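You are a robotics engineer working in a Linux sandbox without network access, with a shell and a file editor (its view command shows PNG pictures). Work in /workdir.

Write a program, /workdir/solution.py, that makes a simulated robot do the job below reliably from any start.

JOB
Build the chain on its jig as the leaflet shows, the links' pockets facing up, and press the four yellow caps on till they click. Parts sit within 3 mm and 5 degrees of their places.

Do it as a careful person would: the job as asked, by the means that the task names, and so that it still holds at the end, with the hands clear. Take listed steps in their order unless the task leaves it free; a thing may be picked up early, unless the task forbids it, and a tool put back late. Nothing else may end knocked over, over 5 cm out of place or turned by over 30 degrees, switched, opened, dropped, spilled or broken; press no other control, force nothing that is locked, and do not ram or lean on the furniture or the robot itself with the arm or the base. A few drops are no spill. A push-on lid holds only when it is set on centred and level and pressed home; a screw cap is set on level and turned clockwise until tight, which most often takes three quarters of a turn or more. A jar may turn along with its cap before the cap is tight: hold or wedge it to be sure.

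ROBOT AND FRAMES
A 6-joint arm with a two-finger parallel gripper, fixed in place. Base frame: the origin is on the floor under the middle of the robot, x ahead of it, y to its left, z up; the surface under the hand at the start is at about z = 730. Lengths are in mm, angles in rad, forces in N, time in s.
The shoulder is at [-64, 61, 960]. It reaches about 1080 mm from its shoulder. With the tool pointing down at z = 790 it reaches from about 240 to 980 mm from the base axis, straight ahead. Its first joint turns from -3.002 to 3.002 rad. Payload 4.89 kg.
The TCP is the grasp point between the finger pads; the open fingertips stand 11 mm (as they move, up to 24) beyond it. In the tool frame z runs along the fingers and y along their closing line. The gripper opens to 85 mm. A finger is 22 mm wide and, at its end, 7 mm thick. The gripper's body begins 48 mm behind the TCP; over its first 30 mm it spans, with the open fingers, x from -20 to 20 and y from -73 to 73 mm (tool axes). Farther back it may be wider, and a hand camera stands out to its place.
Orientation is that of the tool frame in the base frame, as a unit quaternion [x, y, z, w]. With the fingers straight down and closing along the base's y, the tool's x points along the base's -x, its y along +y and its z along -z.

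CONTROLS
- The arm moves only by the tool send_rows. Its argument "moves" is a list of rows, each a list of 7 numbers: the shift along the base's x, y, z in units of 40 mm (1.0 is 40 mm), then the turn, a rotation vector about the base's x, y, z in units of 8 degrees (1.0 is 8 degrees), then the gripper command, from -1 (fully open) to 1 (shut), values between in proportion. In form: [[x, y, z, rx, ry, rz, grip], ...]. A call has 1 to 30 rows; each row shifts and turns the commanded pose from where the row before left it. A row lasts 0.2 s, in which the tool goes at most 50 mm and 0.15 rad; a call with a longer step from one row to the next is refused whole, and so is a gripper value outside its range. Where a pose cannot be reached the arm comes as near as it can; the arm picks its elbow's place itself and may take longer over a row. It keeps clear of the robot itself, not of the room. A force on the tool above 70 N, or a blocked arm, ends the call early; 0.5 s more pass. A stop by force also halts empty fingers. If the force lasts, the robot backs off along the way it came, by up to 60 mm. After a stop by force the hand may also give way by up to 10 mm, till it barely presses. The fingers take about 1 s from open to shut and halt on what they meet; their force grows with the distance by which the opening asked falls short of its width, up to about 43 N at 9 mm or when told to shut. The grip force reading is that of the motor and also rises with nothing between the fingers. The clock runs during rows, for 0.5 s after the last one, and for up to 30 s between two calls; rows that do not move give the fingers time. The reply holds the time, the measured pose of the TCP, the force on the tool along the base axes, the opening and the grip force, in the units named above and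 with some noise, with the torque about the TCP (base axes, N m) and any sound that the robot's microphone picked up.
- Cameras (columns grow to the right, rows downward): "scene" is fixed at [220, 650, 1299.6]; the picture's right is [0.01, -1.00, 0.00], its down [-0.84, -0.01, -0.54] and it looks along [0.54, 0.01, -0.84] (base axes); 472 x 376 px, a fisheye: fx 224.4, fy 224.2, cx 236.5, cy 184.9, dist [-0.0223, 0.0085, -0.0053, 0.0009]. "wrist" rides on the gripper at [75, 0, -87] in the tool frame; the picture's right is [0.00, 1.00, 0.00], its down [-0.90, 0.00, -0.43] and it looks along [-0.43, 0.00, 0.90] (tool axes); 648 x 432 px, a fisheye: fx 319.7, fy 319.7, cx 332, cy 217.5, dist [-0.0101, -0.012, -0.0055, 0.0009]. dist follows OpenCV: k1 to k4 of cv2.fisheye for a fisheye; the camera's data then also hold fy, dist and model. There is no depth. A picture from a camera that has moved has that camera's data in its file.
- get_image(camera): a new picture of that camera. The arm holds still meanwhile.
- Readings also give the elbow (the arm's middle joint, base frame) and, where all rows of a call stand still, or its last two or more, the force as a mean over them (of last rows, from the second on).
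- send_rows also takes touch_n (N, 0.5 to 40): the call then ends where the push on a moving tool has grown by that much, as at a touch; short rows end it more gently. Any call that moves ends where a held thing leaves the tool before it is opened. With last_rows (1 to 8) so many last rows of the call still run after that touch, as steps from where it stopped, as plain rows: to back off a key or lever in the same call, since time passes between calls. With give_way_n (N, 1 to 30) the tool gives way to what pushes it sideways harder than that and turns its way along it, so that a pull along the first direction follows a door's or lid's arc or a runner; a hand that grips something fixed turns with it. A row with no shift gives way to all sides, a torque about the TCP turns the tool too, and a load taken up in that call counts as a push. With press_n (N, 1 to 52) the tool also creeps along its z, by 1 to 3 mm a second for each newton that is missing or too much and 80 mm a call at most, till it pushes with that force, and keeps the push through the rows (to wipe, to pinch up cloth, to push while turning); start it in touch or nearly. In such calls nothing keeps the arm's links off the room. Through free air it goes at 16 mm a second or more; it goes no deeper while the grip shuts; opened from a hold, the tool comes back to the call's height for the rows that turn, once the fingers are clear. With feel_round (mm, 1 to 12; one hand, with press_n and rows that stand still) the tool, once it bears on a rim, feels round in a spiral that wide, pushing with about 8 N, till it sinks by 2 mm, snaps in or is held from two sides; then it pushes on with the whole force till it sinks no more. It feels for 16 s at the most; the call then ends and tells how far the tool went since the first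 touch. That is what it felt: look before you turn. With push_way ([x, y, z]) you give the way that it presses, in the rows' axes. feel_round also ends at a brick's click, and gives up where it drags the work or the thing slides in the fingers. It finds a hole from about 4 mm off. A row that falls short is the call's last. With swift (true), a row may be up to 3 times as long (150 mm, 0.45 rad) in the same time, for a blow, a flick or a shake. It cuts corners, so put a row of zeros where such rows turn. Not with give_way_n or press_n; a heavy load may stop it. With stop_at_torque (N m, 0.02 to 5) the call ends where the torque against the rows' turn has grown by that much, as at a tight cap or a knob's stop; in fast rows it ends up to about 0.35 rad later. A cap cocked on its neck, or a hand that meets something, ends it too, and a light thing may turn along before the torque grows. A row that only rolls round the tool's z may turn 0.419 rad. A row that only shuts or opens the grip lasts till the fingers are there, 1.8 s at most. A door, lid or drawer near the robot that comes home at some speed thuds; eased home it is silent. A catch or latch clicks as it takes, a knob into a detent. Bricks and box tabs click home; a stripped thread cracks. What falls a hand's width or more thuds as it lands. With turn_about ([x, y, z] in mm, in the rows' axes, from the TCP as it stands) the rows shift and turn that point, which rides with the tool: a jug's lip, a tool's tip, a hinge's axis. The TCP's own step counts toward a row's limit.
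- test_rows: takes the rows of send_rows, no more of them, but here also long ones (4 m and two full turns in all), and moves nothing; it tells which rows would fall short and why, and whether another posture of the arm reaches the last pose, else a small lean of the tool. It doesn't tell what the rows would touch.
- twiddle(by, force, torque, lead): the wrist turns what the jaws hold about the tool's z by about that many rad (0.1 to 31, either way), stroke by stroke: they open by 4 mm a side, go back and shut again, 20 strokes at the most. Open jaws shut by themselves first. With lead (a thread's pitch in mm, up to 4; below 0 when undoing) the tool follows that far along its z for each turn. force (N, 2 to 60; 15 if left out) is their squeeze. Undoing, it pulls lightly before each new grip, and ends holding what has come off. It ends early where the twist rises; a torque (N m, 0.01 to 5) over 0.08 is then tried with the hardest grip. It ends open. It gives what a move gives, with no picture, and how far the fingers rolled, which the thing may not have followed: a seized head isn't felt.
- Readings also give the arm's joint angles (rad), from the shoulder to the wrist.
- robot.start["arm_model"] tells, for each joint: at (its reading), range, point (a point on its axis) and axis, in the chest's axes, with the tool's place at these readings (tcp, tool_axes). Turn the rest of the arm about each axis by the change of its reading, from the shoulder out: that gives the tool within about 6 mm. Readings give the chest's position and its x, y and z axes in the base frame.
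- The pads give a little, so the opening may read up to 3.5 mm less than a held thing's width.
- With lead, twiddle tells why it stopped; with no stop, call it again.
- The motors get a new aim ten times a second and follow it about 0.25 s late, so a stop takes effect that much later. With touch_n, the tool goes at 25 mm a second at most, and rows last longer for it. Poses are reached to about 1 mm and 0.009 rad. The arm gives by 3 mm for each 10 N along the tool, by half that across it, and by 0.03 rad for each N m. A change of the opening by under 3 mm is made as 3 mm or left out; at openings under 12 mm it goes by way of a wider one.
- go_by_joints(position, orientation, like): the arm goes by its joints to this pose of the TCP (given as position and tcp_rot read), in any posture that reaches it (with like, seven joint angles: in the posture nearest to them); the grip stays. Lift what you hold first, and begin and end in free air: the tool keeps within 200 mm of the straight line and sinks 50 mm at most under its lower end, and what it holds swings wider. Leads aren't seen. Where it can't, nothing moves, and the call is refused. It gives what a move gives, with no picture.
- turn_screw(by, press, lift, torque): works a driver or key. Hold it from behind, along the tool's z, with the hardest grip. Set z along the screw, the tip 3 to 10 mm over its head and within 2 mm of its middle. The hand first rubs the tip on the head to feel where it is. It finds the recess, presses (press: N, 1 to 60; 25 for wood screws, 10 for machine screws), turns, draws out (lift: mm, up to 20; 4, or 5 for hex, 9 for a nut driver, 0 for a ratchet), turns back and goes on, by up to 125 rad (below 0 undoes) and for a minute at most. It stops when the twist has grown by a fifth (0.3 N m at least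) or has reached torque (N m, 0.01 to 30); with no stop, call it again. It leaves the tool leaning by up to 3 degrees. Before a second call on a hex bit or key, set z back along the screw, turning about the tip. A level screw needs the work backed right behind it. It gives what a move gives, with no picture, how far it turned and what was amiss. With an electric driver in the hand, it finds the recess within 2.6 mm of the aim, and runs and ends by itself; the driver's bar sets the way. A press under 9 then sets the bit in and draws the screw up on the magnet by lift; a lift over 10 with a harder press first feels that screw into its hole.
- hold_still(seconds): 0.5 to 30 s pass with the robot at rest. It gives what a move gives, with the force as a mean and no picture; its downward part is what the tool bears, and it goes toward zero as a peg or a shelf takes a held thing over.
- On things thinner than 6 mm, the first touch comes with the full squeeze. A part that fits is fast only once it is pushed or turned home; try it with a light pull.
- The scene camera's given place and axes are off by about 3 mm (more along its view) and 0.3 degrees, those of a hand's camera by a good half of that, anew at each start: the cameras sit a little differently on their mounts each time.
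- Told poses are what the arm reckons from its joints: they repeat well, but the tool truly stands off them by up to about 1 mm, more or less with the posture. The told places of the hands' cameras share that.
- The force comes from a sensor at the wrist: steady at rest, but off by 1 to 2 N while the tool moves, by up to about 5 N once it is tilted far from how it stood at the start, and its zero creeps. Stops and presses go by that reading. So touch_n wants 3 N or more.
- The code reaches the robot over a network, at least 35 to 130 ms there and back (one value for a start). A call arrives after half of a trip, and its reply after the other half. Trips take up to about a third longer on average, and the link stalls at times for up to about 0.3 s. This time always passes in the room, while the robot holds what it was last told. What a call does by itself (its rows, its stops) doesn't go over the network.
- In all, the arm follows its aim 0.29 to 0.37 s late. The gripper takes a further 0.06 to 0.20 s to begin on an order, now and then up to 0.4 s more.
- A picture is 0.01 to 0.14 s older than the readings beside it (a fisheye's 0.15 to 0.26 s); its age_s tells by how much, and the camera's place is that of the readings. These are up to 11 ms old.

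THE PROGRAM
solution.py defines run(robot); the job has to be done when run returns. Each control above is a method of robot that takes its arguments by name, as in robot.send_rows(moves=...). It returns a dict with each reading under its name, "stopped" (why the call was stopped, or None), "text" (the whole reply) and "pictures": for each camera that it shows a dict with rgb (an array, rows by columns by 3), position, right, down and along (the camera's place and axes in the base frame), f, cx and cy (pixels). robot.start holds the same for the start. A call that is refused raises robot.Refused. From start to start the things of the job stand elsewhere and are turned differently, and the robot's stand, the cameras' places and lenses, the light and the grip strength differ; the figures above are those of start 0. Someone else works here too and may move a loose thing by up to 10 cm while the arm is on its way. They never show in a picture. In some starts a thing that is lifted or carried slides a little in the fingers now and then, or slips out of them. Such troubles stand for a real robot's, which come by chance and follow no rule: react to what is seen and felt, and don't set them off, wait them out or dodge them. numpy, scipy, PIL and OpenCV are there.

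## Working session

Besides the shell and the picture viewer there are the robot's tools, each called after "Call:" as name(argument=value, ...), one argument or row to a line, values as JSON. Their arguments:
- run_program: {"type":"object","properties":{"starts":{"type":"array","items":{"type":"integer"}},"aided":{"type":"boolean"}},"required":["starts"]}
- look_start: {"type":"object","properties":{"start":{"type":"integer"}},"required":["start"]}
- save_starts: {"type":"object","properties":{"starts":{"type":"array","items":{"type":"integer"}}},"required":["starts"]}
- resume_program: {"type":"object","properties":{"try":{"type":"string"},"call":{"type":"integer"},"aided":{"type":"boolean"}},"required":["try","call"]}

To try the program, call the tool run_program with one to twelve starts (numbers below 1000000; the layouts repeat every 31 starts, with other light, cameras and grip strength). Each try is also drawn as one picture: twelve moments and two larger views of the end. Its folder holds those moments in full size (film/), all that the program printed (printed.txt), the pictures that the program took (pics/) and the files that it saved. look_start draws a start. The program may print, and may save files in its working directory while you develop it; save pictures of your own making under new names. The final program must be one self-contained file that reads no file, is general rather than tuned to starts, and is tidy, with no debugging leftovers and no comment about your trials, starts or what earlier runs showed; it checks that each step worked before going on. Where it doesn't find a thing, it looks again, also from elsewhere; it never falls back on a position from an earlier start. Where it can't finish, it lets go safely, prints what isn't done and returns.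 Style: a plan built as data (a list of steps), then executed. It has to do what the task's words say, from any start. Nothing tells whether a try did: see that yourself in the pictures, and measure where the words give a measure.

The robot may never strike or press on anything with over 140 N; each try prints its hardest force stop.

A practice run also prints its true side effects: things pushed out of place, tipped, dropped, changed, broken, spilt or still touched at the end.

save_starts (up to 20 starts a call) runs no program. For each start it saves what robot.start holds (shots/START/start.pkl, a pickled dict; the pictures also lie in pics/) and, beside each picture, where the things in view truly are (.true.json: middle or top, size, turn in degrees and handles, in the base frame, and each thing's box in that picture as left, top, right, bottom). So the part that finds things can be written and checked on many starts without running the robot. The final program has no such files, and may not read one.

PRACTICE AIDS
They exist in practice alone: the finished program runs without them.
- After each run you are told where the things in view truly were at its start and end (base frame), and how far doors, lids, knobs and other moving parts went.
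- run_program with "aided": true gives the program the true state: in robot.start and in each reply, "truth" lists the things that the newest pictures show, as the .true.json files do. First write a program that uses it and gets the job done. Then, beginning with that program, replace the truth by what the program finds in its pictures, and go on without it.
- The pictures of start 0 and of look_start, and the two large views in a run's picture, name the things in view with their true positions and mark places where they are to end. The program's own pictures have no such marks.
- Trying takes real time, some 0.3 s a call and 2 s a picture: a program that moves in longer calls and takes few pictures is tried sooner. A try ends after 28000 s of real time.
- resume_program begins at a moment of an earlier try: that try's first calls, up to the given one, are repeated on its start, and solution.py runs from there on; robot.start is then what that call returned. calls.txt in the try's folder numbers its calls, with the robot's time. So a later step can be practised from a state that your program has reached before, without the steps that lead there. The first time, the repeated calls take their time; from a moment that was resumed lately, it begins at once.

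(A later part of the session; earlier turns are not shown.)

View /workdir/pics/show.png

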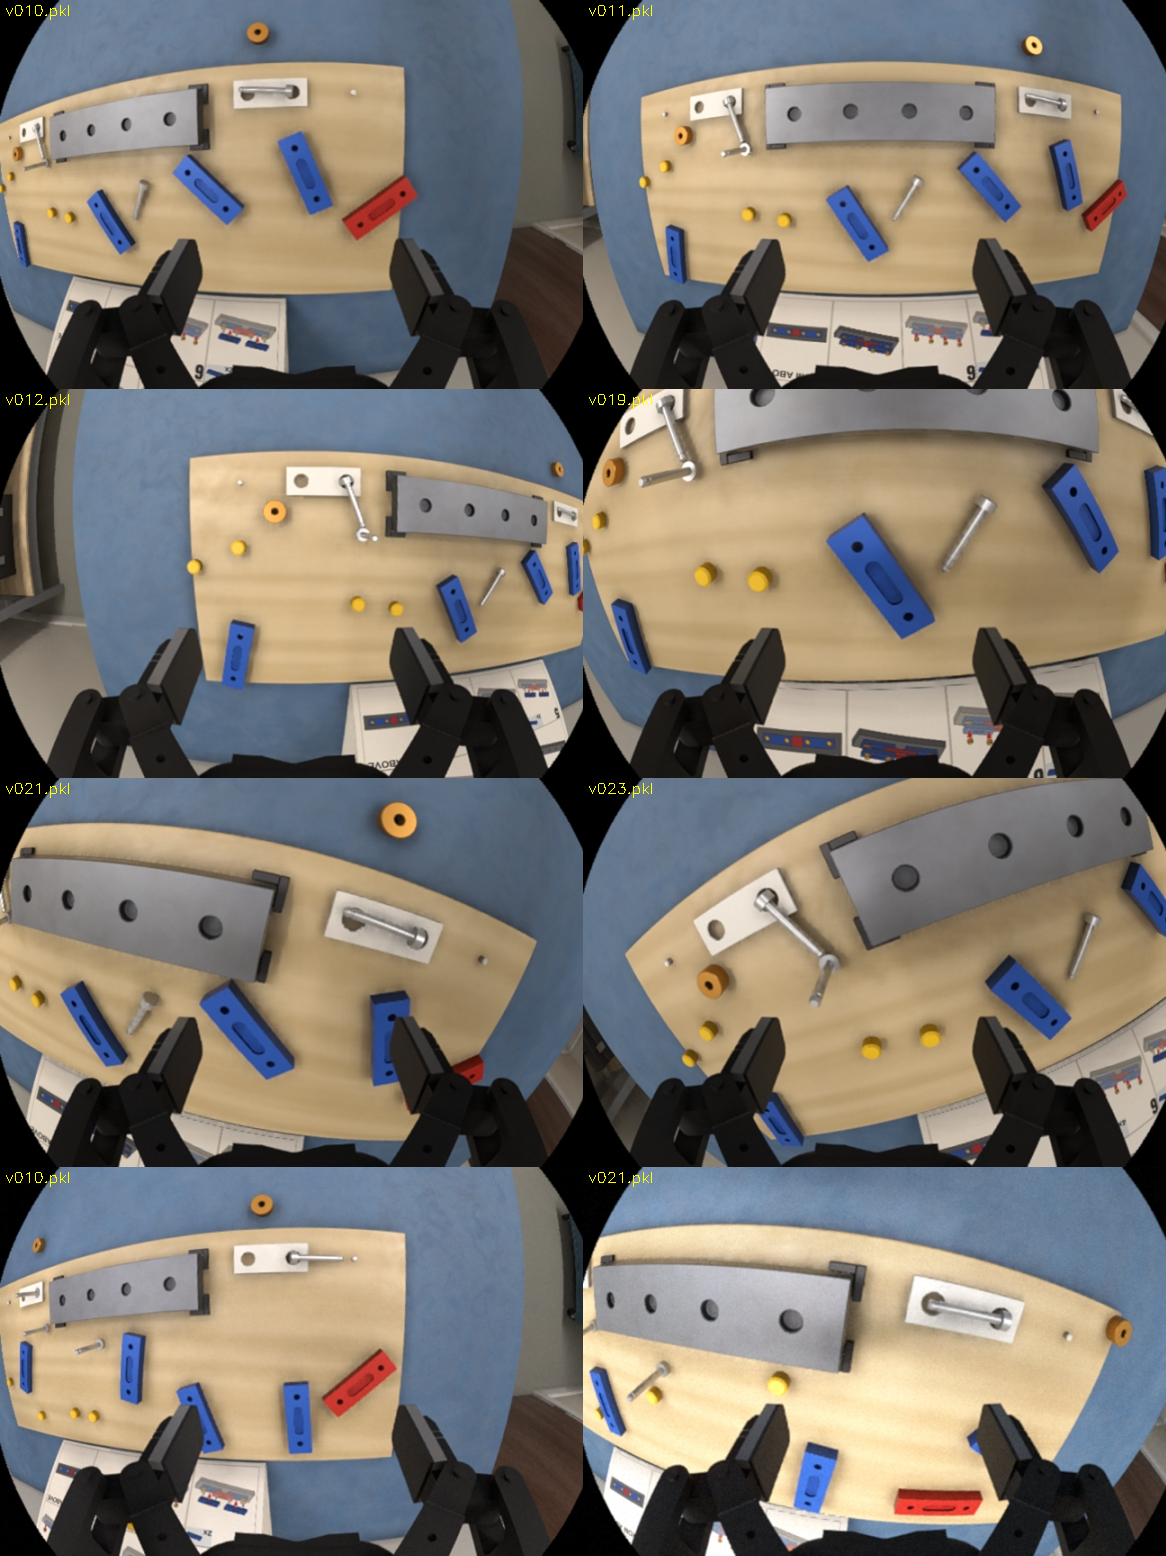

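```bash
cd /workdir && cat build.sh && wc -l src/* && cat src/1_kit.py
```

```text
#!/bin/bash
# build.sh [extra files] : final solution = src/[0-9]_*.py ; extras are appended (dev only)
cd /workdir; cat src/[0-9]_*.py > sol.py; cat sol.py "$@" > solution.py; python3 -m py_compile solution.py
  210 src/1_kit.py
  198 src/2_vision.py
  144 src/3_find.py
  141 src/4_arm.py
  123 src/5_plan.py
  258 src/6_job.py
 1074 total
"""Build the link chain on its jig, guided by the hand camera and the wrist's force sensor."""

from dataclasses import dataclass
from itertools import product

import cv2
import numpy as np
from scipy.spatial.transform import Rotation

# ---------------------------------------------------------------------------------------------
# Geometry (mm). The jig's frame lies in the middle of its top: x along the row of sockets,
# y towards the leaflet, z up.
# ---------------------------------------------------------------------------------------------

X, Y, Z = np.eye(3)
TABLE_Z, JIG_HEIGHT, BOARD_HEIGHT = 730.0, 24.0, 12.0
BOARD, TABLE = -JIG_HEIGHT, -JIG_HEIGHT - BOARD_HEIGHT
SOCKETS, SOCKET_DEPTH = (-102.0, -34.0, 34.0, 102.0), 8.0
HOLDERS = [(x, -25.0) for x in (200.0, 255.0, -200.0, -255.0)]
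PIN_LENGTH, LAYER = 65.0, 16.0
PIN_TOP = PIN_LENGTH - SOCKET_DEPTH
MAX_OPENING = 85.0


def unit(v):
    v = np.asarray(v, float)
    return v / (np.linalg.norm(v, axis=-1, keepdims=True) + 1e-12)


def turn(axis, degrees):
    return Rotation.from_rotvec(unit(axis) * np.radians(degrees)).as_matrix()


def angle(a, b):
    return np.degrees(np.arccos(np.clip(unit(a) @ unit(b), -1, 1)))


def heading(degrees):
    a = np.radians(degrees)
    return np.stack([np.cos(a), np.sin(a), 0 * a], -1)


def axes_from(z, x):
    """The rotation with this z axis whose x axis is nearest to x."""
    z = unit(z)
    if abs(unit(x) @ z) > 0.999:
        x = np.roll(z, 1) * [1, -1, 1]
    x = unit(x - z * (z @ x))
    return np.array([x, np.cross(z, x), z]).T


def shortest_turn(a, b):
    """The least rotation that takes direction a to direction b."""
    return turn(np.cross(a, b), angle(a, b))


@dataclass(frozen=True)
class Pose:
    R: np.ndarray
    t: np.ndarray

    def __call__(self, points):
        return np.asarray(points, float) @ self.R.T + self.t

    def __mul__(self, other):
        return Pose(self.R @ other.R, self(other.t))

    def local(self, points):
        return (np.asarray(points, float) - self.t) @ self.R

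    def inverse(self):
        return Pose(self.R.T, -self.t @ self.R)

    def moved(self, shift):
        return Pose(self.R, self.t + shift)

    def nudged(self, step):
        """Shifted by step[:3] and turned by step[3:] (rad), both in its own axes."""
        return self * Pose(Rotation.from_rotvec(step[3:]).as_matrix(), np.array(step[:3]))

    @property
    def up(self):
        return self.R[:, 2]


def at(x=0.0, y=0.0, z=0.0):
    return Pose(np.eye(3), np.array([x, y, z], float))


def ring(radius, z, count=28, x=0.0):
    a = np.linspace(0, 2 * np.pi, count, endpoint=False)
    return np.stack([x + radius * np.cos(a), radius * np.sin(a), np.full(count, z)], 1)


def lathe(*profile):
    return np.concatenate([ring(radius, z) for radius, z in profile])


def grid(lo, hi, step):
    """Points that fill a box."""
    sides = [np.linspace(a, b, int(np.ceil((b - a) / step)) + 1) for a, b in zip(lo, hi)]
    return np.stack(np.meshgrid(*sides), -1).reshape(-1, 3)


def corners(lo, hi):
    return np.array(list(product(*zip(lo, hi))), float)


def border(x, y, z, step=6.0):
    """Points round a rectangle, counter-clockwise."""
    ends = np.array([(x, -y, z), (x, y, z), (-x, y, z), (-x, -y, z), (x, -y, z)])
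    return np.concatenate([np.linspace(a, b, int(np.linalg.norm(b - a) / step) + 2)[1:-1] for a, b in zip(ends, ends[1:])])


@dataclass(frozen=True)
class Box:
    pose: Pose
    half: np.ndarray


def box(lo, hi, frame=at()):
    return Box(frame * at(*(np.add(lo, hi) / 2)), abs(np.subtract(hi, lo)) / 2)


@dataclass(frozen=True)
class Mark:
    """A closed, counter-clockwise outline on a flat face; `dark` if its inside is darker."""
    points: np.ndarray
    facing: float
    dark: bool = False


@dataclass(frozen=True, eq=False)
class Shape:
    """A part in its own frame: origin in its middle, z up as built, a link's length along x.
    `rests` are the directions that can point up, each with the quarter turns to set it right."""
    name: str
    colour: str
    half: np.ndarray
    solids: list
    marks: list
    rests: tuple = ((Z, 0),)
    round: bool = True

    @property
    def corners(self):
        return np.concatenate(self.solids)


@dataclass(eq=False)
class Part:
    shape: Shape
    pose: Pose

    @property
    def box(self):
        return Box(self.pose, self.shape.half)


def make_link(colour):
    half = np.array([50.0, 16.0, 8.0])
    pocket = np.concatenate([ring(6.0, 8.0, 16, 14.0)[np.r_[12:16, 0:5]], np.linspace((10, 6, 8), (-10, 6, 8), 6),
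                             ring(6.0, 8.0, 16, -14.0)[4:13], np.linspace((-10, -6, 8), (10, -6, 8), 6)])
    marks = [Mark(border(50, 16, 8 * side), side) for side in (1, -1)] + [Mark(pocket, 1)]
    marks += [Mark(ring(4.0, 8.0 * side, 20, x), side, dark=True) for side in (1, -1) for x in (-34, 34)]
    return Shape(f"{colour} link", colour, half, [corners(-half, half)], marks, ((Z, 0), (X, 1), (-Z, 2), (Y, 2)), round=False)


BLUE_LINK, RED_LINK = make_link("blue"), make_link("red")
ROLLER = Shape("roller", "yellow", np.array([14.0, 14.0, 8.0]),
               [lathe((13.3, -8), (14, -7.3), (14, 7.3), (13.3, 8))],
               [Mark(ring(r, z * side), side, dark) for side in (1, -1) for r, z, dark in ((13.65, 7.65, False), (4.2, 7.8, True))],
               ((Z, 0), (X, 1)))
CAP = Shape("cap", "yellow", np.array([9.0, 9.0, 7.0]),
            [lathe((8.5, -7), (9, -6.5), (9, 5.5), (7.5, 7))],
            [Mark(ring(9, 5.5), 1), Mark(ring(8.7, -6.8), -1), Mark(ring(4.0, -7, 16), -1, dark=True)],
            ((Z, 0), (X, 1), (-Z, 2)))
PIN = Shape("pin", "grey", np.array([8.0, 8.0, PIN_LENGTH / 2]),
            [lathe((8, -32.5), (8, -26.5)), lathe((3.5, -26.5), (3.5, 31), (2.3, 32.5))],
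            [Mark(ring(8, -26.5), 1), Mark(ring(8, -32.5), -1)],
            ((Z, 0), (unit([1.0, 0.0, -0.078]), 1)))
JIG = Shape("jig", "grey", np.array([140.0, 35.0, 0.0]), [corners((-140, -35, 0), (140, 35, 0))],
            [Mark(ring(8.6, -0.3, 40, x), 1, dark=True) for x in SOCKETS], round=False)

# What parts can lie on, and what else stands in the hand's way.
FLOORS = [box((-2000, -2000, -300), (2000, 2000, TABLE)), box((-400, -65, TABLE), (400, 255, BOARD)),
          box((-140, -35, BOARD), (140, 35, 0))]
LEAFLET = box((-235, 0, 0), (235, 60, 300), Pose(turn(X, -25), np.array([0.0, 260.0, TABLE])))
FIXTURES = [LEAFLET] + [box((side * a, c, BOARD), (side * b, d, BOARD + height)) for side in (1, -1)
                        for a, b, c, d, height in ((118, 149, -44, 44, 16), (184, 271, -43, -7, 7), (330, 340, -30, -20, 16))] + FLOORS[2:]

CAMERA = Pose(axes_from([-0.43, 0.0, 0.9028], Y), np.array([75.0, 0.0, -87.0]))


def fingertip(opening):
    """How far the fingertips stand beyond the TCP: they swing on an arc."""
    return 24.0 - 57.15 + np.sqrt(57.15 ** 2 - (opening / 2 - 6.2) ** 2)


def fingers(opening):
    """Boxes in the tool's frame round the two fingers: the pads first, then their linkage."""
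    y, tip = opening / 2, fingertip(opening)
    spans = [(11, y, y + 7.5, tip - 38, tip), (11, y + 7, y + 14.5, tip - 38, tip - 5.5),
             (14, y + 2, y + 33, tip - 52, tip - 29), (20, 0.5 * y + 3, max(y + 30, 63), -60, tip - 46)]
    return [box((-x, side * y0, z0), (x, side * y1, z1)) for x, y0, y1, z0, z1 in spans for side in (1, -1)]


PALM = box((-13, -40, -60), (13, 40, -48))
BODY = [box((-20, -73, -78), (20, 73, -48)), box((-45, -73, -150), (45, 73, -78)),
        box((20, -30, -125), (100, 30, -68)), box((-55, -55, -300), (55, 55, -150))]
```

```bash
cd /workdir && cat src/2_vision.py src/3_find.py
```

```text
# ---------------------------------------------------------------------------------------------
# Pictures
# ---------------------------------------------------------------------------------------------

class View:
    """A picture of the hand camera. `mount` is the camera's pose on the tool, `white` its colour cast."""

    def __init__(self, picture, position, hand, mount=CAMERA, white=(0.0, 0.0)):
        self.image = cv2.GaussianBlur(np.asarray(picture["rgb"], np.float32), (0, 0), 0.6)
        self.focal = np.array([picture["f"], picture.get("fy", picture["f"])], float)
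        self.middle = np.array([picture["cx"], picture["cy"]], float)
        self.dist = np.array(picture.get("dist", [0.0] * 4), float)
        self.tool = Pose(axes_from(picture["along"], np.array(picture["right"], float)) @ CAMERA.R.T, np.array(position, float))
        self.camera = self.tool * mount
        logs = np.log(self.image + 6.0)
        self.redness = a = logs[..., 0] - logs[..., 1] - np.float32(white[0])
        self.warmth = b = logs[..., 1] - logs[..., 2] - np.float32(white[1])
        self.masks = {"blue": (b < -0.34) & (a < -0.1), "red": (a > 0.65) & (b < 0.5),
                      "yellow": (b > 0.4) & (a > 0.05) & (a + b > 0.64) & (a < 0.65)}
        self.light = self.image.mean(2)
        self.clear = self._unobstructed(hand)

    def _unobstructed(self, hand):
        """The pixels inside the lens's circle that the hand's boxes don't cover."""
        rows, cols = np.indices(self.light.shape)
        clear = (np.hypot((cols - self.middle[0]) / self.focal[0], (rows - self.middle[1]) / self.focal[1]) < 0.98).astype(np.uint8)
        for piece in hand:
            cv2.fillConvexPoly(clear, self.hull((self.tool * piece.pose)(grid(-piece.half, piece.half, 12.0))), 0)
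        return cv2.erode(clear, np.ones((5, 5), np.uint8), borderValue=0)

    def hull(self, points):
        return cv2.convexHull(np.round(self.project(points)).astype(np.int32))

    def _bend(self, off_axis):
        return 1 + np.polyval(np.r_[self.dist[::-1], 0], off_axis ** 2)

    def project(self, points):
        q = self.camera.local(points)
        radius = np.hypot(q[..., 0], q[..., 1]) + 1e-9
        off_axis = np.minimum(np.arctan2(radius, q[..., 2]), 1.6)
        return q[..., :2] * (off_axis * self._bend(off_axis) / radius)[..., None] * self.focal + self.middle

    def sample(self, layer, pixels, mode=cv2.INTER_LINEAR):
        pixels = np.asarray(pixels, np.float32)
        flat = pixels.reshape(-1, pixels.shape[-2] if pixels.ndim > 1 else 1, 2)
        return cv2.remap(layer, flat, None, mode).reshape(pixels.shape[:-1] + layer.shape[2:])

    def at(self, layer, points):
        return self.sample(layer, self.project(points), cv2.INTER_NEAREST)

    def colour_mask(self, colour, without=()):
        mask = self.masks[colour].astype(np.uint8) & self.clear
        for part in without:
            cv2.fillConvexPoly(mask, self.hull(part.pose(part.shape.corners * (1 + 1.5 / part.shape.half))), 0)
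        return mask


# ---------------------------------------------------------------------------------------------
# Fitting a part's outlines to the edges in pictures
# ---------------------------------------------------------------------------------------------

def silhouettes(shape, eye):
    """For each convex piece of a shape seen from eye: its outline's corners, and their 2-D places."""
    axes = axes_from(-eye, X)

    def flatten(points):
        q = (points - eye) @ axes
        return q[:, :2] / q[:, 2:] * np.linalg.norm(eye)

    hulls = [solid[cv2.convexHull(flatten(solid).astype(np.float32), returnPoints=False)[:, 0]] for solid in shape.solids]
    return hulls, flatten


def depth_inside(polygon, points):
    """How far 2-D points lie inside a convex, counter-clockwise polygon."""
    along = unit(np.roll(polygon, -1, 0) - polygon)
    offset = points[:, None] - polygon
    return (along[:, 0] * offset[..., 1] - along[:, 1] * offset[..., 0]).min(1)


def outlines(shape, eye, spacing=2.0):
    """Visible outline points in the part's frame, each with a direction out of its outline and
    whether its inside is a dark hole."""
    hulls, flatten = silhouettes(shape, eye)
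    flat = [flatten(hull) for hull in hulls]
    points, outward, dark = [], [], []
    for i, hull in enumerate(hulls):
        closed = np.r_[hull, hull[:1]]
        run = np.r_[0, np.cumsum(np.linalg.norm(np.diff(flatten(closed), axis=0), axis=1))]
        where = np.arange(spacing / 2, run[-1], spacing)
        p = np.stack([np.interp(where, run, c) for c in closed.T], 1)
        normal = unit(np.cross(np.diff(closed, axis=0)[np.searchsorted(run, where) - 1], p - eye))
        for j, other in enumerate(flat):
            if j != i:
                free = depth_inside(other, flatten(p)) < -0.3 if len(p) else []
                p, normal = p[free], normal[free]
        points.append(p), outward.append(normal), dark.append(np.zeros(len(p), bool))
    for mark in shape.marks:
        if mark.facing * unit(eye - mark.points.mean(0))[2] < 0.2:
            continue
        p = mark.points
        normal = unit(np.cross(np.roll(p, -1, 0) - np.roll(p, 1, 0), p - eye)) * -mark.facing
        keep = depth_inside(flat[0], flatten(p)) > 1.2
        for other in flat[1:] if mark.facing > 0 else []:
            keep &= depth_inside(other, flatten(p)) < -0.3
        points.append(p[keep]), outward.append(normal[keep]), dark.append(np.full(keep.sum(), mark.dark))
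    return np.concatenate(points), np.concatenate(outward), np.concatenate(dark)


def find_edges(view, points, outward, dark, reach):
    """Search across an outline for edges. Gives each edge's pixel, normal, offset and contrast;
    the contrast is NaN where the outline can't be seen."""
    pixels = view.project(points)
    normals = unit(view.project(points + 0.2 * outward) - pixels)
    steps = np.arange(-reach - 1.5, reach + 1.51, 0.5)
    lines = pixels[:, None] + steps[:, None] * normals[:, None]
    profile = view.sample(view.image, lines, cv2.INTER_CUBIC)
    clear = view.sample(view.clear, lines, cv2.INTER_NEAREST) > 0
    change = profile[:, 4:] - profile[:, :-4]
    grey = change.mean(2)
    slope = np.sqrt(grey ** 2 + 1.5 * ((change - grey[..., None]) ** 2).sum(2))
    slope = np.where(dark[:, None], np.maximum(grey, 0), slope) * clear[:, 2:-2]
    contrast = slope / (0.5 * (profile[:, 4:] + profile[:, :-4]).mean(2) + 25.0)
    peak = (slope[:, 1:-1] >= slope[:, :-2]) & (slope[:, 1:-1] > slope[:, 2:]) & clear[:, 2:-4] & clear[:, 4:-2]
    merit = np.sqrt(contrast[:, 1:-1]) * peak * np.exp(-0.5 * (steps[3:-3] / reach) ** 2)
    i, k = np.arange(len(points)), merit.argmax(1) + 1
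    before, top, after = slope[i, k - 1], slope[i, k], slope[i, k + 1]
    offset = steps[k + 2] + np.clip(0.25 * (before - after) / np.minimum(before - 2 * top + after, -1e-6), -0.25, 0.25)
    strength = np.where(clear[:, len(steps) // 2], contrast[i, k] * (merit[i, k - 1] > 0), np.nan)
    return pixels + offset[:, None] * normals, normals, offset, strength


def trust(strength):
    return np.clip((np.nan_to_num(strength) - 0.035) / 0.1, 0, 1)


def edges_of(shape, pose, view, reach, covers=()):
    """The edges that a view shows near a part's outlines, but for those behind other parts."""
    points, outward, dark = outlines(shape, pose.local(view.camera.t))
    for other in covers:
        hulls, flatten = silhouettes(other.shape, other.pose.local(view.camera.t))
        for hull in hulls:
            free = depth_inside(flatten(hull), flatten(other.pose.local(pose(points)))) < -1.0
            points, outward, dark = points[free], outward[free], dark[free]
    if not len(points):
        return points, np.zeros((0, 2)), np.zeros((0, 2)), np.zeros(0), np.zeros(0)
    return (points,) + find_edges(view, pose(points), outward @ pose.R.T, dark, reach)


def settle(shape, place, slack, views, reaches, covers=()):
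    """The step for which the outlines at place(step, view) lie on the views' edges. `slack` is how
    large the step is expected to be, in sets of three shifts (mm) and three turns (degrees)."""
    units = np.tile([1.0] * 3 + [np.radians(1)] * 3, len(slack) // 6)
    slack = np.maximum(slack, 1e-3) * units
    step, probes = np.zeros(len(slack)), np.diag(0.1 * units)
    for reach in reaches:
        rows, misses, weights = [], [], []
        for view in views:
            pose = place(step, view)
            points, _, normals, offset, strength = edges_of(shape, pose, view, reach, covers)
            pixels = view.project(np.array([place(step + probe, view)(points) for probe in probes]))
            rows.append(((pixels - view.project(pose(points))) * normals).sum(2).T / probes.diagonal())
            misses.append(offset), weights.append(trust(strength))
        rows, misses, weights = np.concatenate(rows), np.concatenate(misses), np.concatenate(weights)
        change, noise = np.zeros(len(slack)), max(0.35 * reach, 0.6)
        for _ in range(4):
            w = weights / (1 + ((misses - rows @ change) / noise) ** 2) / (2 * noise) ** 2
            change = np.linalg.solve(rows.T @ (rows * w[:, None]) + np.diag(slack ** -2.0), rows.T @ (w * misses) - step / slack ** 2)
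        step = step + change
    return step


def refine(shape, pose, views, slack, reaches, covers=()):
    """Move a pose till the part's outlines lie on the views' edges; `slack` is in the part's axes."""
    slack = np.array(slack, float) * [1, 1, 1, 1, 1, not shape.round]
    return pose.nudged(settle(shape, lambda step, view: pose.nudged(step), slack, views, reaches, covers))


def hits(shape, pose, views, covers=()):
    """For each visible outline point, from 0 to 1, how well it lies on an edge."""
    offset, strength = (np.concatenate(x) for x in zip(*[edges_of(shape, pose, view, 2.0, covers)[3:] for view in views]))
    return (trust(strength) * np.exp(-0.5 * (offset / 0.9) ** 2))[~np.isnan(strength)]


def support(shape, pose, views, covers=()):
    found = hits(shape, pose, views, covers)
    return found.sum() / max(len(found), 20)


def tint(shape, pose, views, others=()):
    """The share of the part's place in the pictures that has its colour, not owed to other parts."""
    coloured = seen = 0
    for view in views:
        place = cv2.fillConvexPoly(np.zeros_like(view.clear), view.hull(pose(0.9 * shape.solids[-1])), 1) & view.clear
        coloured, seen = coloured + (place & view.colour_mask(shape.colour, others)).sum(), seen + place.sum()
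    return coloured / max(seen, 20)


# ---------------------------------------------------------------------------------------------
# Finding the jig and the loose parts
# ---------------------------------------------------------------------------------------------

def sheet_of_points(lo, hi, step):
    x, y = np.meshgrid(np.arange(lo[0], hi[0] + 0.01, step), np.arange(lo[1], hi[1] + 0.01, step))
    return np.stack([x, y, np.zeros_like(x)], -1)


def floor_under(points):
    """The height of the table, board or jig under points, all in the jig's frame."""
    height = np.full(np.shape(points)[:-1], TABLE)
    for floor in FLOORS:
        inside = (abs(floor.pose.local(points))[..., :2] <= floor.half[:2]).all(-1)
        height = np.where(inside, floor.pose.t[2] + floor.half[2], height)
    return height


def find_jig(view):
    """The jig is a grey bar near one edge of the wooden board. Gives its pose, or None."""
    template = (floor_under(sheet_of_points((-175, -100), (175, 100), 5.0)) == BOARD).astype(np.float32)
    points = sheet_of_points((-700, -700), (700, 700), 5.0)
    wood = np.clip(view.warmth / 0.2, 0, 1) * view.clear
    grain = (np.indices(points.shape[:2]).sum(0) % 2).astype(np.float32) / 3  # keeps blank areas from matching
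    matches = []
    for yaw in range(0, 360, 5):
        frame = Pose(turn(Z, yaw), np.r_[view.camera.t[:2], TABLE_Z - TABLE])
        scores = cv2.matchTemplate(view.at(wood, frame(points)) + grain, template, cv2.TM_CCOEFF_NORMED)
        _, score, _, (col, row) = cv2.minMaxLoc(scores)
        matches.append((score, frame * at(*(points[row, col] + (175, 100, 0)))))
    poses = [refine(JIG, pose, [view], (8, 8, 0, 0, 0, 4), (10, 8, 6, 4, 2)) for _, pose in sorted(matches, key=lambda m: -m[0])[:6]]
    pose = max(poses, key=lambda pose: support(JIG, pose, [view]))
    if support(JIG, pose, [view]) < 0.65 or not view.at(view.clear, pose(JIG.corners)).all():
        return None
    beside = sheet_of_points((-200, 80), (200, 160), 10.0)
    return max((pose, Pose(pose.R @ turn(Z, 180), pose.t)), key=lambda pose: view.at(wood, pose(beside)).mean())


def calibrate(jig, views):
    """Fit the jig's pose and the camera's mount to views from several sides; the jig's grey gives
    the colour cast."""
    def place(step, view):
        return view.camera * view.camera.nudged(step[6:]).inverse() * jig.nudged(step[:6])

    step = settle(JIG, place, (4, 4, 0.3, 0, 0, 1) + (2, 2, 2, 0.2, 0.2, 0.2), views, (10, 6, 4, 3, 2, 2))
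    top = jig(sheet_of_points((-130, 15), (130, 28), 4.0))
    casts = [np.stack([view.at(view.redness, top), view.at(view.warmth, top)], -1)[view.at(view.clear, top) > 0] for view in views]
    return jig.nudged(step[:6]), CAMERA.nudged(step[6:]), np.median(np.concatenate(casts), 0)


def resting(shape, up, yaw, place, jig):
    """The pose of a part that rests over `place` with its direction `up` pointing up."""
    R = turn(Z, yaw) @ axes_from(up, X if abs(up[0]) < 0.5 else Z).T
    floor = jig.t[2] + floor_under(jig.local(place))
    return Pose(R, np.r_[place[:2], floor - (shape.corners @ R.T)[:, 2].min()])


def rest_of(shape, pose):
    """The resting direction that a part is nearest to, its quarter turns from right, and its tilt."""
    up = standard(shape, pose).R[2]
    direction, turns = min(shape.rests, key=lambda rest: angle(rest[0], up))
    return direction, turns, angle(direction, up)


def standard(shape, pose):
    """Of the poses that look alike, the one whose z, or else x or y, points upwards."""
    if shape.round:
        return Pose(axes_from(-pose.up if shape is ROLLER and pose.up[2] < 0 else pose.up, Z if abs(pose.up[2]) < 0.99 else X), pose.t)
    return Pose(pose.R @ turn(Z, 180), pose.t) if pose.R[2, 0] + pose.R[2, 1] < 0 else pose


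def merit(part, views):
    return (hits(part.shape, part.pose, views) - 0.35).sum()


def plausible(part, views, jig, others=()):
    points = jig.local(part.pose(0.8 * part.shape.corners))
    return ((points[:, 2] > floor_under(points) - 2).all() and support(part.shape, part.pose, views) > 0.45
            and (part.shape is PIN or tint(part.shape, part.pose, views, others) > 0.4))


def fit_part(shapes, place, yaw, views, jig, others=()):
    """The part that best explains the pictures round a place, or None. It is taken to lie flat
    unless a leaning pose fits clearly better."""
    flat, leaning = [], []
    for shape in shapes:
        for up, _ in shape.rests:
            if shape.round:
                yaws = [0] if abs(up[2]) > 0.9 else range(0, 180 if shape is ROLLER else 360, 45)
            else:
                yaws = range(0, 180, 45) if up[0] else [yaw]
            upright = abs(np.round(up))
            flat += [Part(shape, refine(shape, resting(shape, up, y, place, jig), views, np.r_[6 * (1 - upright), 15 * upright], (8, 4, 2)))
                     for y in yaws]
        if shape is ROLLER:
            leaning += [Part(shape, Pose(turn(heading(y), 35), place)) for y in range(0, 360, 60)]
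        elif not shape.round:
            leaning += [Part(shape, Pose(turn(Z, yaw) @ turn(axis, 14), place)) for axis in (X, -X, Y, -Y)]
    flat.sort(key=lambda part: -merit(part, views))
    leaning = [Part(part.shape, refine(part.shape, part.pose, views, (5, 5, 5, 10, 10, 10), (8, 5, 3, 2))) for part in leaning + flat[:2]]
    fits = [(merit(part, views) * bonus, part) for parts, bonus in ((flat, 1.15), (leaning, 1.0)) for part in parts
            if plausible(part, views, jig, others)]
    if not fits:
        return None
    part = max(fits, key=lambda fit: fit[0])[1]
    return Part(part.shape, standard(part.shape, part.pose))


def find_parts(colour, views, jig, lo, hi, known=()):
    """The parts of a colour in a stretch of the jig's frame, but for those that are known."""
    step, shapes = 2.0, [shape for shape in (BLUE_LINK, RED_LINK, ROLLER, CAP) if shape.colour == colour]
    points = sheet_of_points(lo, hi, step)
    points[..., 2] = cv2.GaussianBlur(floor_under(points), (0, 0), 3) + 8
    untried = (abs(points[..., 0]) > LEAFLET.half[0]) | (points[..., 1] < 262)
    points = jig(points)
    pixels = [view.project(points) for view in views]
    voters = np.maximum(sum(view.sample(view.clear, p, cv2.INTER_NEAREST) for view, p in zip(views, pixels)), 1)
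    patch = sheet_of_points((-60, -60), (60, 60), step) @ jig.R.T
    if shapes[0].round:
        kernels = {0: np.exp(-0.5 * (patch ** 2).sum(-1) / 6.0 ** 2)}
    else:
        kernels = {yaw: np.exp(-((patch @ turn(Z, yaw) / shapes[0].half) ** 4).sum(-1)) for yaw in range(0, 180, 10)}
    found = []
    for _ in range(12):
        others = [part for part in [*known, *found] if part.shape.colour == colour]
        votes = sum(view.sample(view.colour_mask(colour, others), p, cv2.INTER_NEAREST) for view, p in zip(views, pixels))
        votes = np.float32(untried * (votes / voters) ** 2)
        peaks = {yaw: cv2.minMaxLoc(cv2.filter2D(votes, -1, k / k.sum(), borderType=cv2.BORDER_CONSTANT))[1::2] for yaw, k in kernels.items()}
        yaw = max(peaks, key=peaks.get)
        strength, (col, row) = peaks[yaw]
        if strength < 0.1:
            break
        untried &= np.linalg.norm(points - points[row, col], axis=-1) > 1.3 * shapes[0].half[1]
        part = fit_part(shapes, points[row, col], yaw, views, jig, others)
        found += [part] if part else []
    return found


def pins_in_holders(views, jig):
    poses = [resting(PIN, Z, 0, jig((x, y, 0)), jig) for x, y in HOLDERS]
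    pins = [Part(PIN, refine(PIN, pose, views, (1, 1, 0, 0, 0, 0), (3, 2))) for pose in poses]
    return [pin for pin in pins if plausible(pin, views, jig)]
```

```bash
cd /workdir && cat src/4_arm.py src/5_plan.py
```

```text
# ---------------------------------------------------------------------------------------------
# The arm
# ---------------------------------------------------------------------------------------------

SHOULDER, WRIST_OFFSET, WRIST_LINK, HAND_LENGTH = np.array([60.0, 0.0, 960.0]), 134.0, 100.0, 242.0
REACH, ROLL_LIMIT = 810.0, 168.0
SAFE_Z = TABLE_Z - TABLE + PIN_TOP + 20


class Setback(Exception):
    """Something didn't go as planned; the step can be tried again."""


def wrist_of(position, pointing):
    """The axis of the wrist's middle joint, and the forearm's end as seen from the shoulder."""
    wrist = position - HAND_LENGTH * pointing - SHOULDER
    x, y = wrist[..., 0], wrist[..., 1]
    across = heading(np.degrees(np.arctan2(y, x) + np.arccos(np.minimum(WRIST_OFFSET / np.hypot(x, y), 1))))
    axis = unit(np.cross(pointing, across))
    return axis, wrist - WRIST_LINK * axis - WRIST_OFFSET * across


def roll_of(pose):
    """The angle of the last joint."""
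    axis = wrist_of(pose.t, pose.up)[0] @ pose.R
    return np.degrees(np.arctan2(axis[..., 1], -axis[..., 0]))


def with_roll(position, pointing, roll):
    return Pose(axes_from(pointing, -wrist_of(position, pointing)[0]) @ turn(Z, roll), position)


def reachable(pose):
    forearm = wrist_of(pose.t, pose.up)[1]
    stretch = np.linalg.norm(forearm, axis=-1)
    return (230 < stretch) & (stretch < REACH) & (SHOULDER[2] + forearm[..., 2] > SAFE_Z + 15) & (abs(roll_of(pose)) < ROLL_LIMIT)


def drawn_in(pose):
    """The pose, shifted towards the robot if it is out of reach."""
    forearm = wrist_of(pose.t, pose.up)[1]
    return pose.moved(-unit(forearm * [1, 1, 0]) * max(0.0, 1.05 * (np.linalg.norm(forearm) - REACH)))


def sweep(a, b):
    """Poses from a to b, along which the last joint stays in its range."""
    rolls = roll_of(a), roll_of(b)
    count = 1 + int(max(np.linalg.norm(b.t - a.t) / 38, (angle(a.up, b.up) + np.degrees(np.linalg.norm(spin(a.R, b.R)))) / 14,
                        abs(rolls[1] - rolls[0]) / 7))
    return [with_roll(a.t + (b.t - a.t) * s, unit(a.up + (b.up - a.up) * s), np.interp(s, (0, 1), rolls))
            for s in np.linspace(0, 1, count + 1)[1:]]


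def spin(R_from, R_to):
    return Rotation.from_matrix(R_to @ R_from.T).as_rotvec()


def backed(pose, distance):
    return pose.moved(-distance * pose.up)


def box_corners(boxes):
    return np.concatenate([piece.pose(corners(-piece.half, piece.half)) for piece in boxes])


def gaps(R, places, boxes, obstacles):
    """For boxes that lie along the axes R, put at each place: at least how far they stay from the
    obstacles, by the test of separating axes."""
    theirs = np.array([thing.pose.R.T for thing in obstacles])
    ours = np.broadcast_to(R.T, theirs.shape)
    axes = unit(np.concatenate([theirs, ours, np.cross(theirs[:, :, None], ours[:, None]).reshape(-1, 9, 3)], 1))
    middles = np.einsum("jak,jk->ja", axes, [thing.pose.t for thing in obstacles])
    extents = np.einsum("jak,jk->ja", abs(axes @ theirs.transpose(0, 2, 1)), [thing.half for thing in obstacles])
    offsets = axes @ R @ np.array([piece.pose.t for piece in boxes]).T - middles[..., None]
    extents = abs(axes @ R) @ np.array([piece.half for piece in boxes]).T + extents[..., None]
    apart = abs(np.einsum("jak,nk->nja", axes, np.atleast_2d(places))[..., None] + offsets) - extents
    return apart.max(2).min((1, 2))


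class Arm:
    """Moves the tool and takes pictures. `held` is the part in the fingers, in the tool's frame."""

    def __init__(self, robot):
        self.robot, self.held, self.command = robot, None, -1.0
        self.mount, self.white = CAMERA, (0.0, 0.0)
        self._read(robot.start)

    def _read(self, reply):
        self.pose = Pose(Rotation.from_quat(reply["tcp_rot"]).as_matrix(), np.array(reply["position"], float))
        self.opening = float(np.clip(reply["grip_width"], 0, MAX_OPENING))
        self.reply = reply

    def rows(self, shift=(0, 0, 0), rotation=(0, 0, 0)):
        count = 1 + int(max(np.linalg.norm(shift) / 45, np.linalg.norm(rotation) / 0.14))
        return [[*(np.divide(shift, 40 * count).tolist()), *((np.degrees(rotation) / (8 * count)).tolist()), self.command]] * count

    def send(self, rows, **options):
        """Run rows; gives whether something stopped them."""
        for first in range(0, len(rows), 30):
            self._read(self.robot.send_rows(moves=rows[first:first + 30], **options))
            if self.reply["stopped"]:
                break
        if self.held and self.opening < 0.5 * self.held.shape.half[1:].min():
            name, self.held = self.held.shape.name, None
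            raise Setback(f"the {name} slipped out of the fingers")
        return bool(self.reply["stopped"])

    def follow(self, poses):
        """Pass through poses in free air."""
        rows = [row for a, b in zip([self.pose] + poses, poses) for row in self.rows(b.t - a.t, spin(a.R, b.R))]
        if self.send(rows + self.rows()):
            raise Setback(f"the arm was stopped: {self.reply['stopped']}")

    def align(self, goal):
        """Take out what the last move missed; the arm moves in steps of 1 mm and half a degree."""
        for _ in range(4):
            rotation = np.radians(np.round(np.degrees(spin(self.pose.R, goal.R)) * 1.6) / 2)
            work = self.held.pose.t if self.held else np.zeros(3)
            shift = np.round(0.9 * (goal(work) - self.pose(work) - np.cross(rotation, self.pose.R @ work)))
            if not shift.any() and not rotation.any():
                break
            self.send(self.rows(shift, rotation) + self.rows())

    def advance(self, shift, force):
        """Move straight till the push has grown by a force; gives whether it did."""
        return self.send(self.rows(shift), touch_n=force)

    def grip(self, opening):
        self.command = float(np.clip(1 - 2 * opening / MAX_OPENING, -1, 1))
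        self.send(self.rows() * 2)

    def raised(self, pose):
        """The pose, lifted till the hand and its load clear everything on the board."""
        points = box_corners(fingers(self.opening) + BODY + ([self.held.box] if self.held else []))
        return drawn_in(pose.moved(Z * max(0.0, SAFE_Z - pose(points)[:, 2].min())))

    def look(self):
        picture = self.robot.get_image(camera="wrist")["pictures"]["wrist"]
        return View(picture, self.pose.t, [PALM] + ([] if self.held else fingers(self.opening)), self.mount, self.white)


# ---------------------------------------------------------------------------------------------
# Choosing grasps
# ---------------------------------------------------------------------------------------------

STANDOFF, LEAST_GAP, MOST_PITCH, MOST_FALL = 35.0, 1.2, 62.0, 3.0


@dataclass
class Grasp:
    """`held` is the part in the tool's frame. `rest` is the tool's pose for putting the part down
    in a handier way, or None if it can go straight onto the jig."""
    tool: Pose
    held: Part
    width: float
    opening: float
    rest: Pose = None


def closing_frames(part):
    """The part's pose as the fingers would hold it, each with a closing direction, the width along
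    it and a cost. Pads that come at a slight slant to a link's sides turn it square."""
    shape, pose = part.shape, part.pose
    if shape.round:
        width = 2 * np.hypot(*shape.solids[-1][:, :2].T).max()
        ways = [(Pose(pose.R @ turn(Z, a), pose.t), Y, width, 0.0) for a in range(0, 360, 15)]
    else:
        ways = [(Pose(pose.R @ turn(X, slant), pose.t), side * axis, 2 * shape.half @ axis, (slant / 5) ** 2)
                for axis in (Y, Z) for side in (1, -1) for slant in (0, -5, 5, -10, 10)]
    level = 0.4 if pose.up[2] > 0.7 else 0.2
    return [(pose, pose.R @ axis, width, cost) for pose, axis, width, cost in ways if abs((pose.R @ axis)[2]) < level]


def tool_turns(pose, closing, square_only):
    """Tool axes for a closing direction: square to the part, or else pitched."""
    pointings = [-pose.up] if pose.up[2] > 0.6 else []
    if not square_only:
        down = unit(closing * closing[2] - Z)
        pointings += [turn(closing, pitch) @ down for pitch in np.arange(-60, 61, 7.5)]
    return [axes_from(z, np.cross(closing, z)) for z in pointings]


def grip_places(shape, pose, R, width):
    """Where the TCP may be for tool axes R, with a cost for each place: the pads should cover a
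    good length of the part's middle line, near its middle."""
    line, length = (pose.up, shape.half[2] - 1) if shape.round else (pose.R[:, 0], shape.half[0])
    slides = {PIN: (10,), ROLLER: (0,), CAP: (0,)}.get(shape, (0, -16, 16, -32, 32))
    slide, aside, short = np.array(list(product(slides, (0, -4, 4, -8, 8), (2, 3.5, 5, 7, 9))), float).T
    tips = pose.t + slide[:, None] * line + np.c_[aside, 0 * aside, min(shape.half[2], 8) - short] @ R.T
    spine = (pose.t + np.arange(-length, length + 0.1)[:, None] * line - tips[:, None]) @ R
    covered = ((abs(spine[..., 0]) < 10.5) & (spine[..., 2] < -0.5) & (spine[..., 2] > -36)).sum(1)
    cost = 12 / np.maximum(covered, 1) + 0.1 * short + 0.04 * abs(aside) + 0.03 * abs(slide)
    centred = (abs(aside) <= 4) & (short <= 5) & ((slide == 0) | (shape is PIN))
    good = covered >= 5
    return (tips - fingertip(width) * R[:, 2])[good], cost[good], centred[good]


def ways_down(shape, R_held, t_held, width):
    """Level attitudes of the tool in which a held part would rest, each with its cost and its height
    over the floor. t_held may list several places of the part in the hand."""
    hand = box_corners(fingers(width) + BODY)
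    for up in (X, -X, Y, -Y, Z, -Z):
        R = axes_from(R_held @ up, X).T
        _, turns, tilt = rest_of(shape, Pose(R @ R_held, np.zeros(3)))
        pitch = angle(R[:, 2], -Z)
        if tilt < 10 and pitch < MOST_PITCH:
            height = -(t_held @ R[2] + (shape.corners @ (R @ R_held)[2]).min())
            fall = np.maximum(0.0, LEAST_GAP - (hand @ R[2]).min() - height)
            yield R, np.where(fall < MOST_FALL, 10 * turns + (pitch / 45) ** 2 + 0.3 * fall, np.inf), height + fall


def way_is_clear(tool, hand, obstacles):
    return (all(reachable(backed(tool, d)) for d in (0, STANDOFF))
            and gaps(tool.R, [backed(tool, d).t for d in np.linspace(0, STANDOFF, 4)], hand, obstacles).min() > LEAST_GAP - 0.1)


def free_place(held, width, R, height, jig, floors, things):
    """The tool's pose for putting a held part down where the board has room, or None. With the
    fingers closing along the arm, the part can be taken again at any pitch."""
    spots = jig(sheet_of_points((-320, 80), (320, 200), 20.0).reshape(-1, 3) + Z * BOARD)
    spots = spots[np.linalg.norm((spots - SHOULDER)[:, :2], axis=1) < 860]
    room = gaps(np.eye(3), spots + 8 * Z, [box((0, 0, 0), (0, 0, 0))], things)
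    hand, options = fingers(width) + fingers(width + 14) + BODY, []
    for spot, yaw in product(spots[np.argsort(-room)[:12]], range(0, 360, 20)):
        tool = Pose(turn(Z, yaw) @ R, spot + Z * height - (turn(Z, yaw) @ R @ held.pose.t) * [1, 1, 0])
        if way_is_clear(tool, hand, floors + things):
            part = tool * held.pose
            gap = min(gaps(tool.R, tool.t, hand, things)[0], gaps(part.R, part.t, [Box(at(), held.shape.half)], things)[0])
            options.append((min(gap, 25) - abs(abs(roll_of(tool)) - 90) / 6, gap, tool))
    _, gap, tool = max(options, key=lambda option: option[0], default=(0, 0, None))
    return tool if gap > 4 else None


def plan_grasp(part, jig, floors, things):
    """A grasp square to the part if there is one; else the one that lets it be put down best."""
    shape = part.shape
    near = [thing for thing in things if np.linalg.norm(thing.pose.t - part.pose.t) < 250 + thing.half.max()]
    for square_only in (True, False):
        options = []
        for (pose, closing, width, slant_cost), extra in product(closing_frames(part), (14, 7)):
            hand = fingers(width) + fingers(width + extra) + BODY
            for R in tool_turns(pose, closing, square_only):
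                places, cost, centred = grip_places(shape, pose, R, width)
                fine = (gaps(R, places, hand, floors) > LEAST_GAP) & (gaps(R, places, BODY, [part.box]) > 3)
                fine &= (centred if square_only else True) & reachable(backed(Pose(R, places), STANDOFF))
                if not fine.any():
                    continue
                places, cost = places[fine], cost[fine]
                gap = gaps(R, places, hand, near)
                cost = np.where(gap > 2, cost + 4 / np.clip(gap, 2, 12), np.inf) + (extra < 10) * 0.5 + slant_cost
                cost += (angle(R[:, 2], -Z) / 45) ** 2 + abs(roll_of(Pose(R, places[0]))) / 400
                R_held, t_held = R.T @ pose.R, (pose.t - places) @ R
                for R_down, more, height in [(None, 0.0, cost)] if square_only else ways_down(shape, R_held, t_held, width):
                    i = np.argmin(cost + more)
                    grasp = Grasp(Pose(R, places[i]), Part(shape, Pose(R_held, t_held[i])), width, width + extra)
                    options.append(((cost + more)[i], grasp, hand, R_down, height[i]))
        for cost, grasp, hand, R_down, height in sorted(options, key=lambda option: option[0]):
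            if np.isfinite(cost) and way_is_clear(grasp.tool, hand, floors + near):
                grasp.rest = None if square_only else free_place(grasp.held, grasp.width, R_down, height, jig, floors, things)
                if square_only or grasp.rest:
                    return grasp
    return None
```

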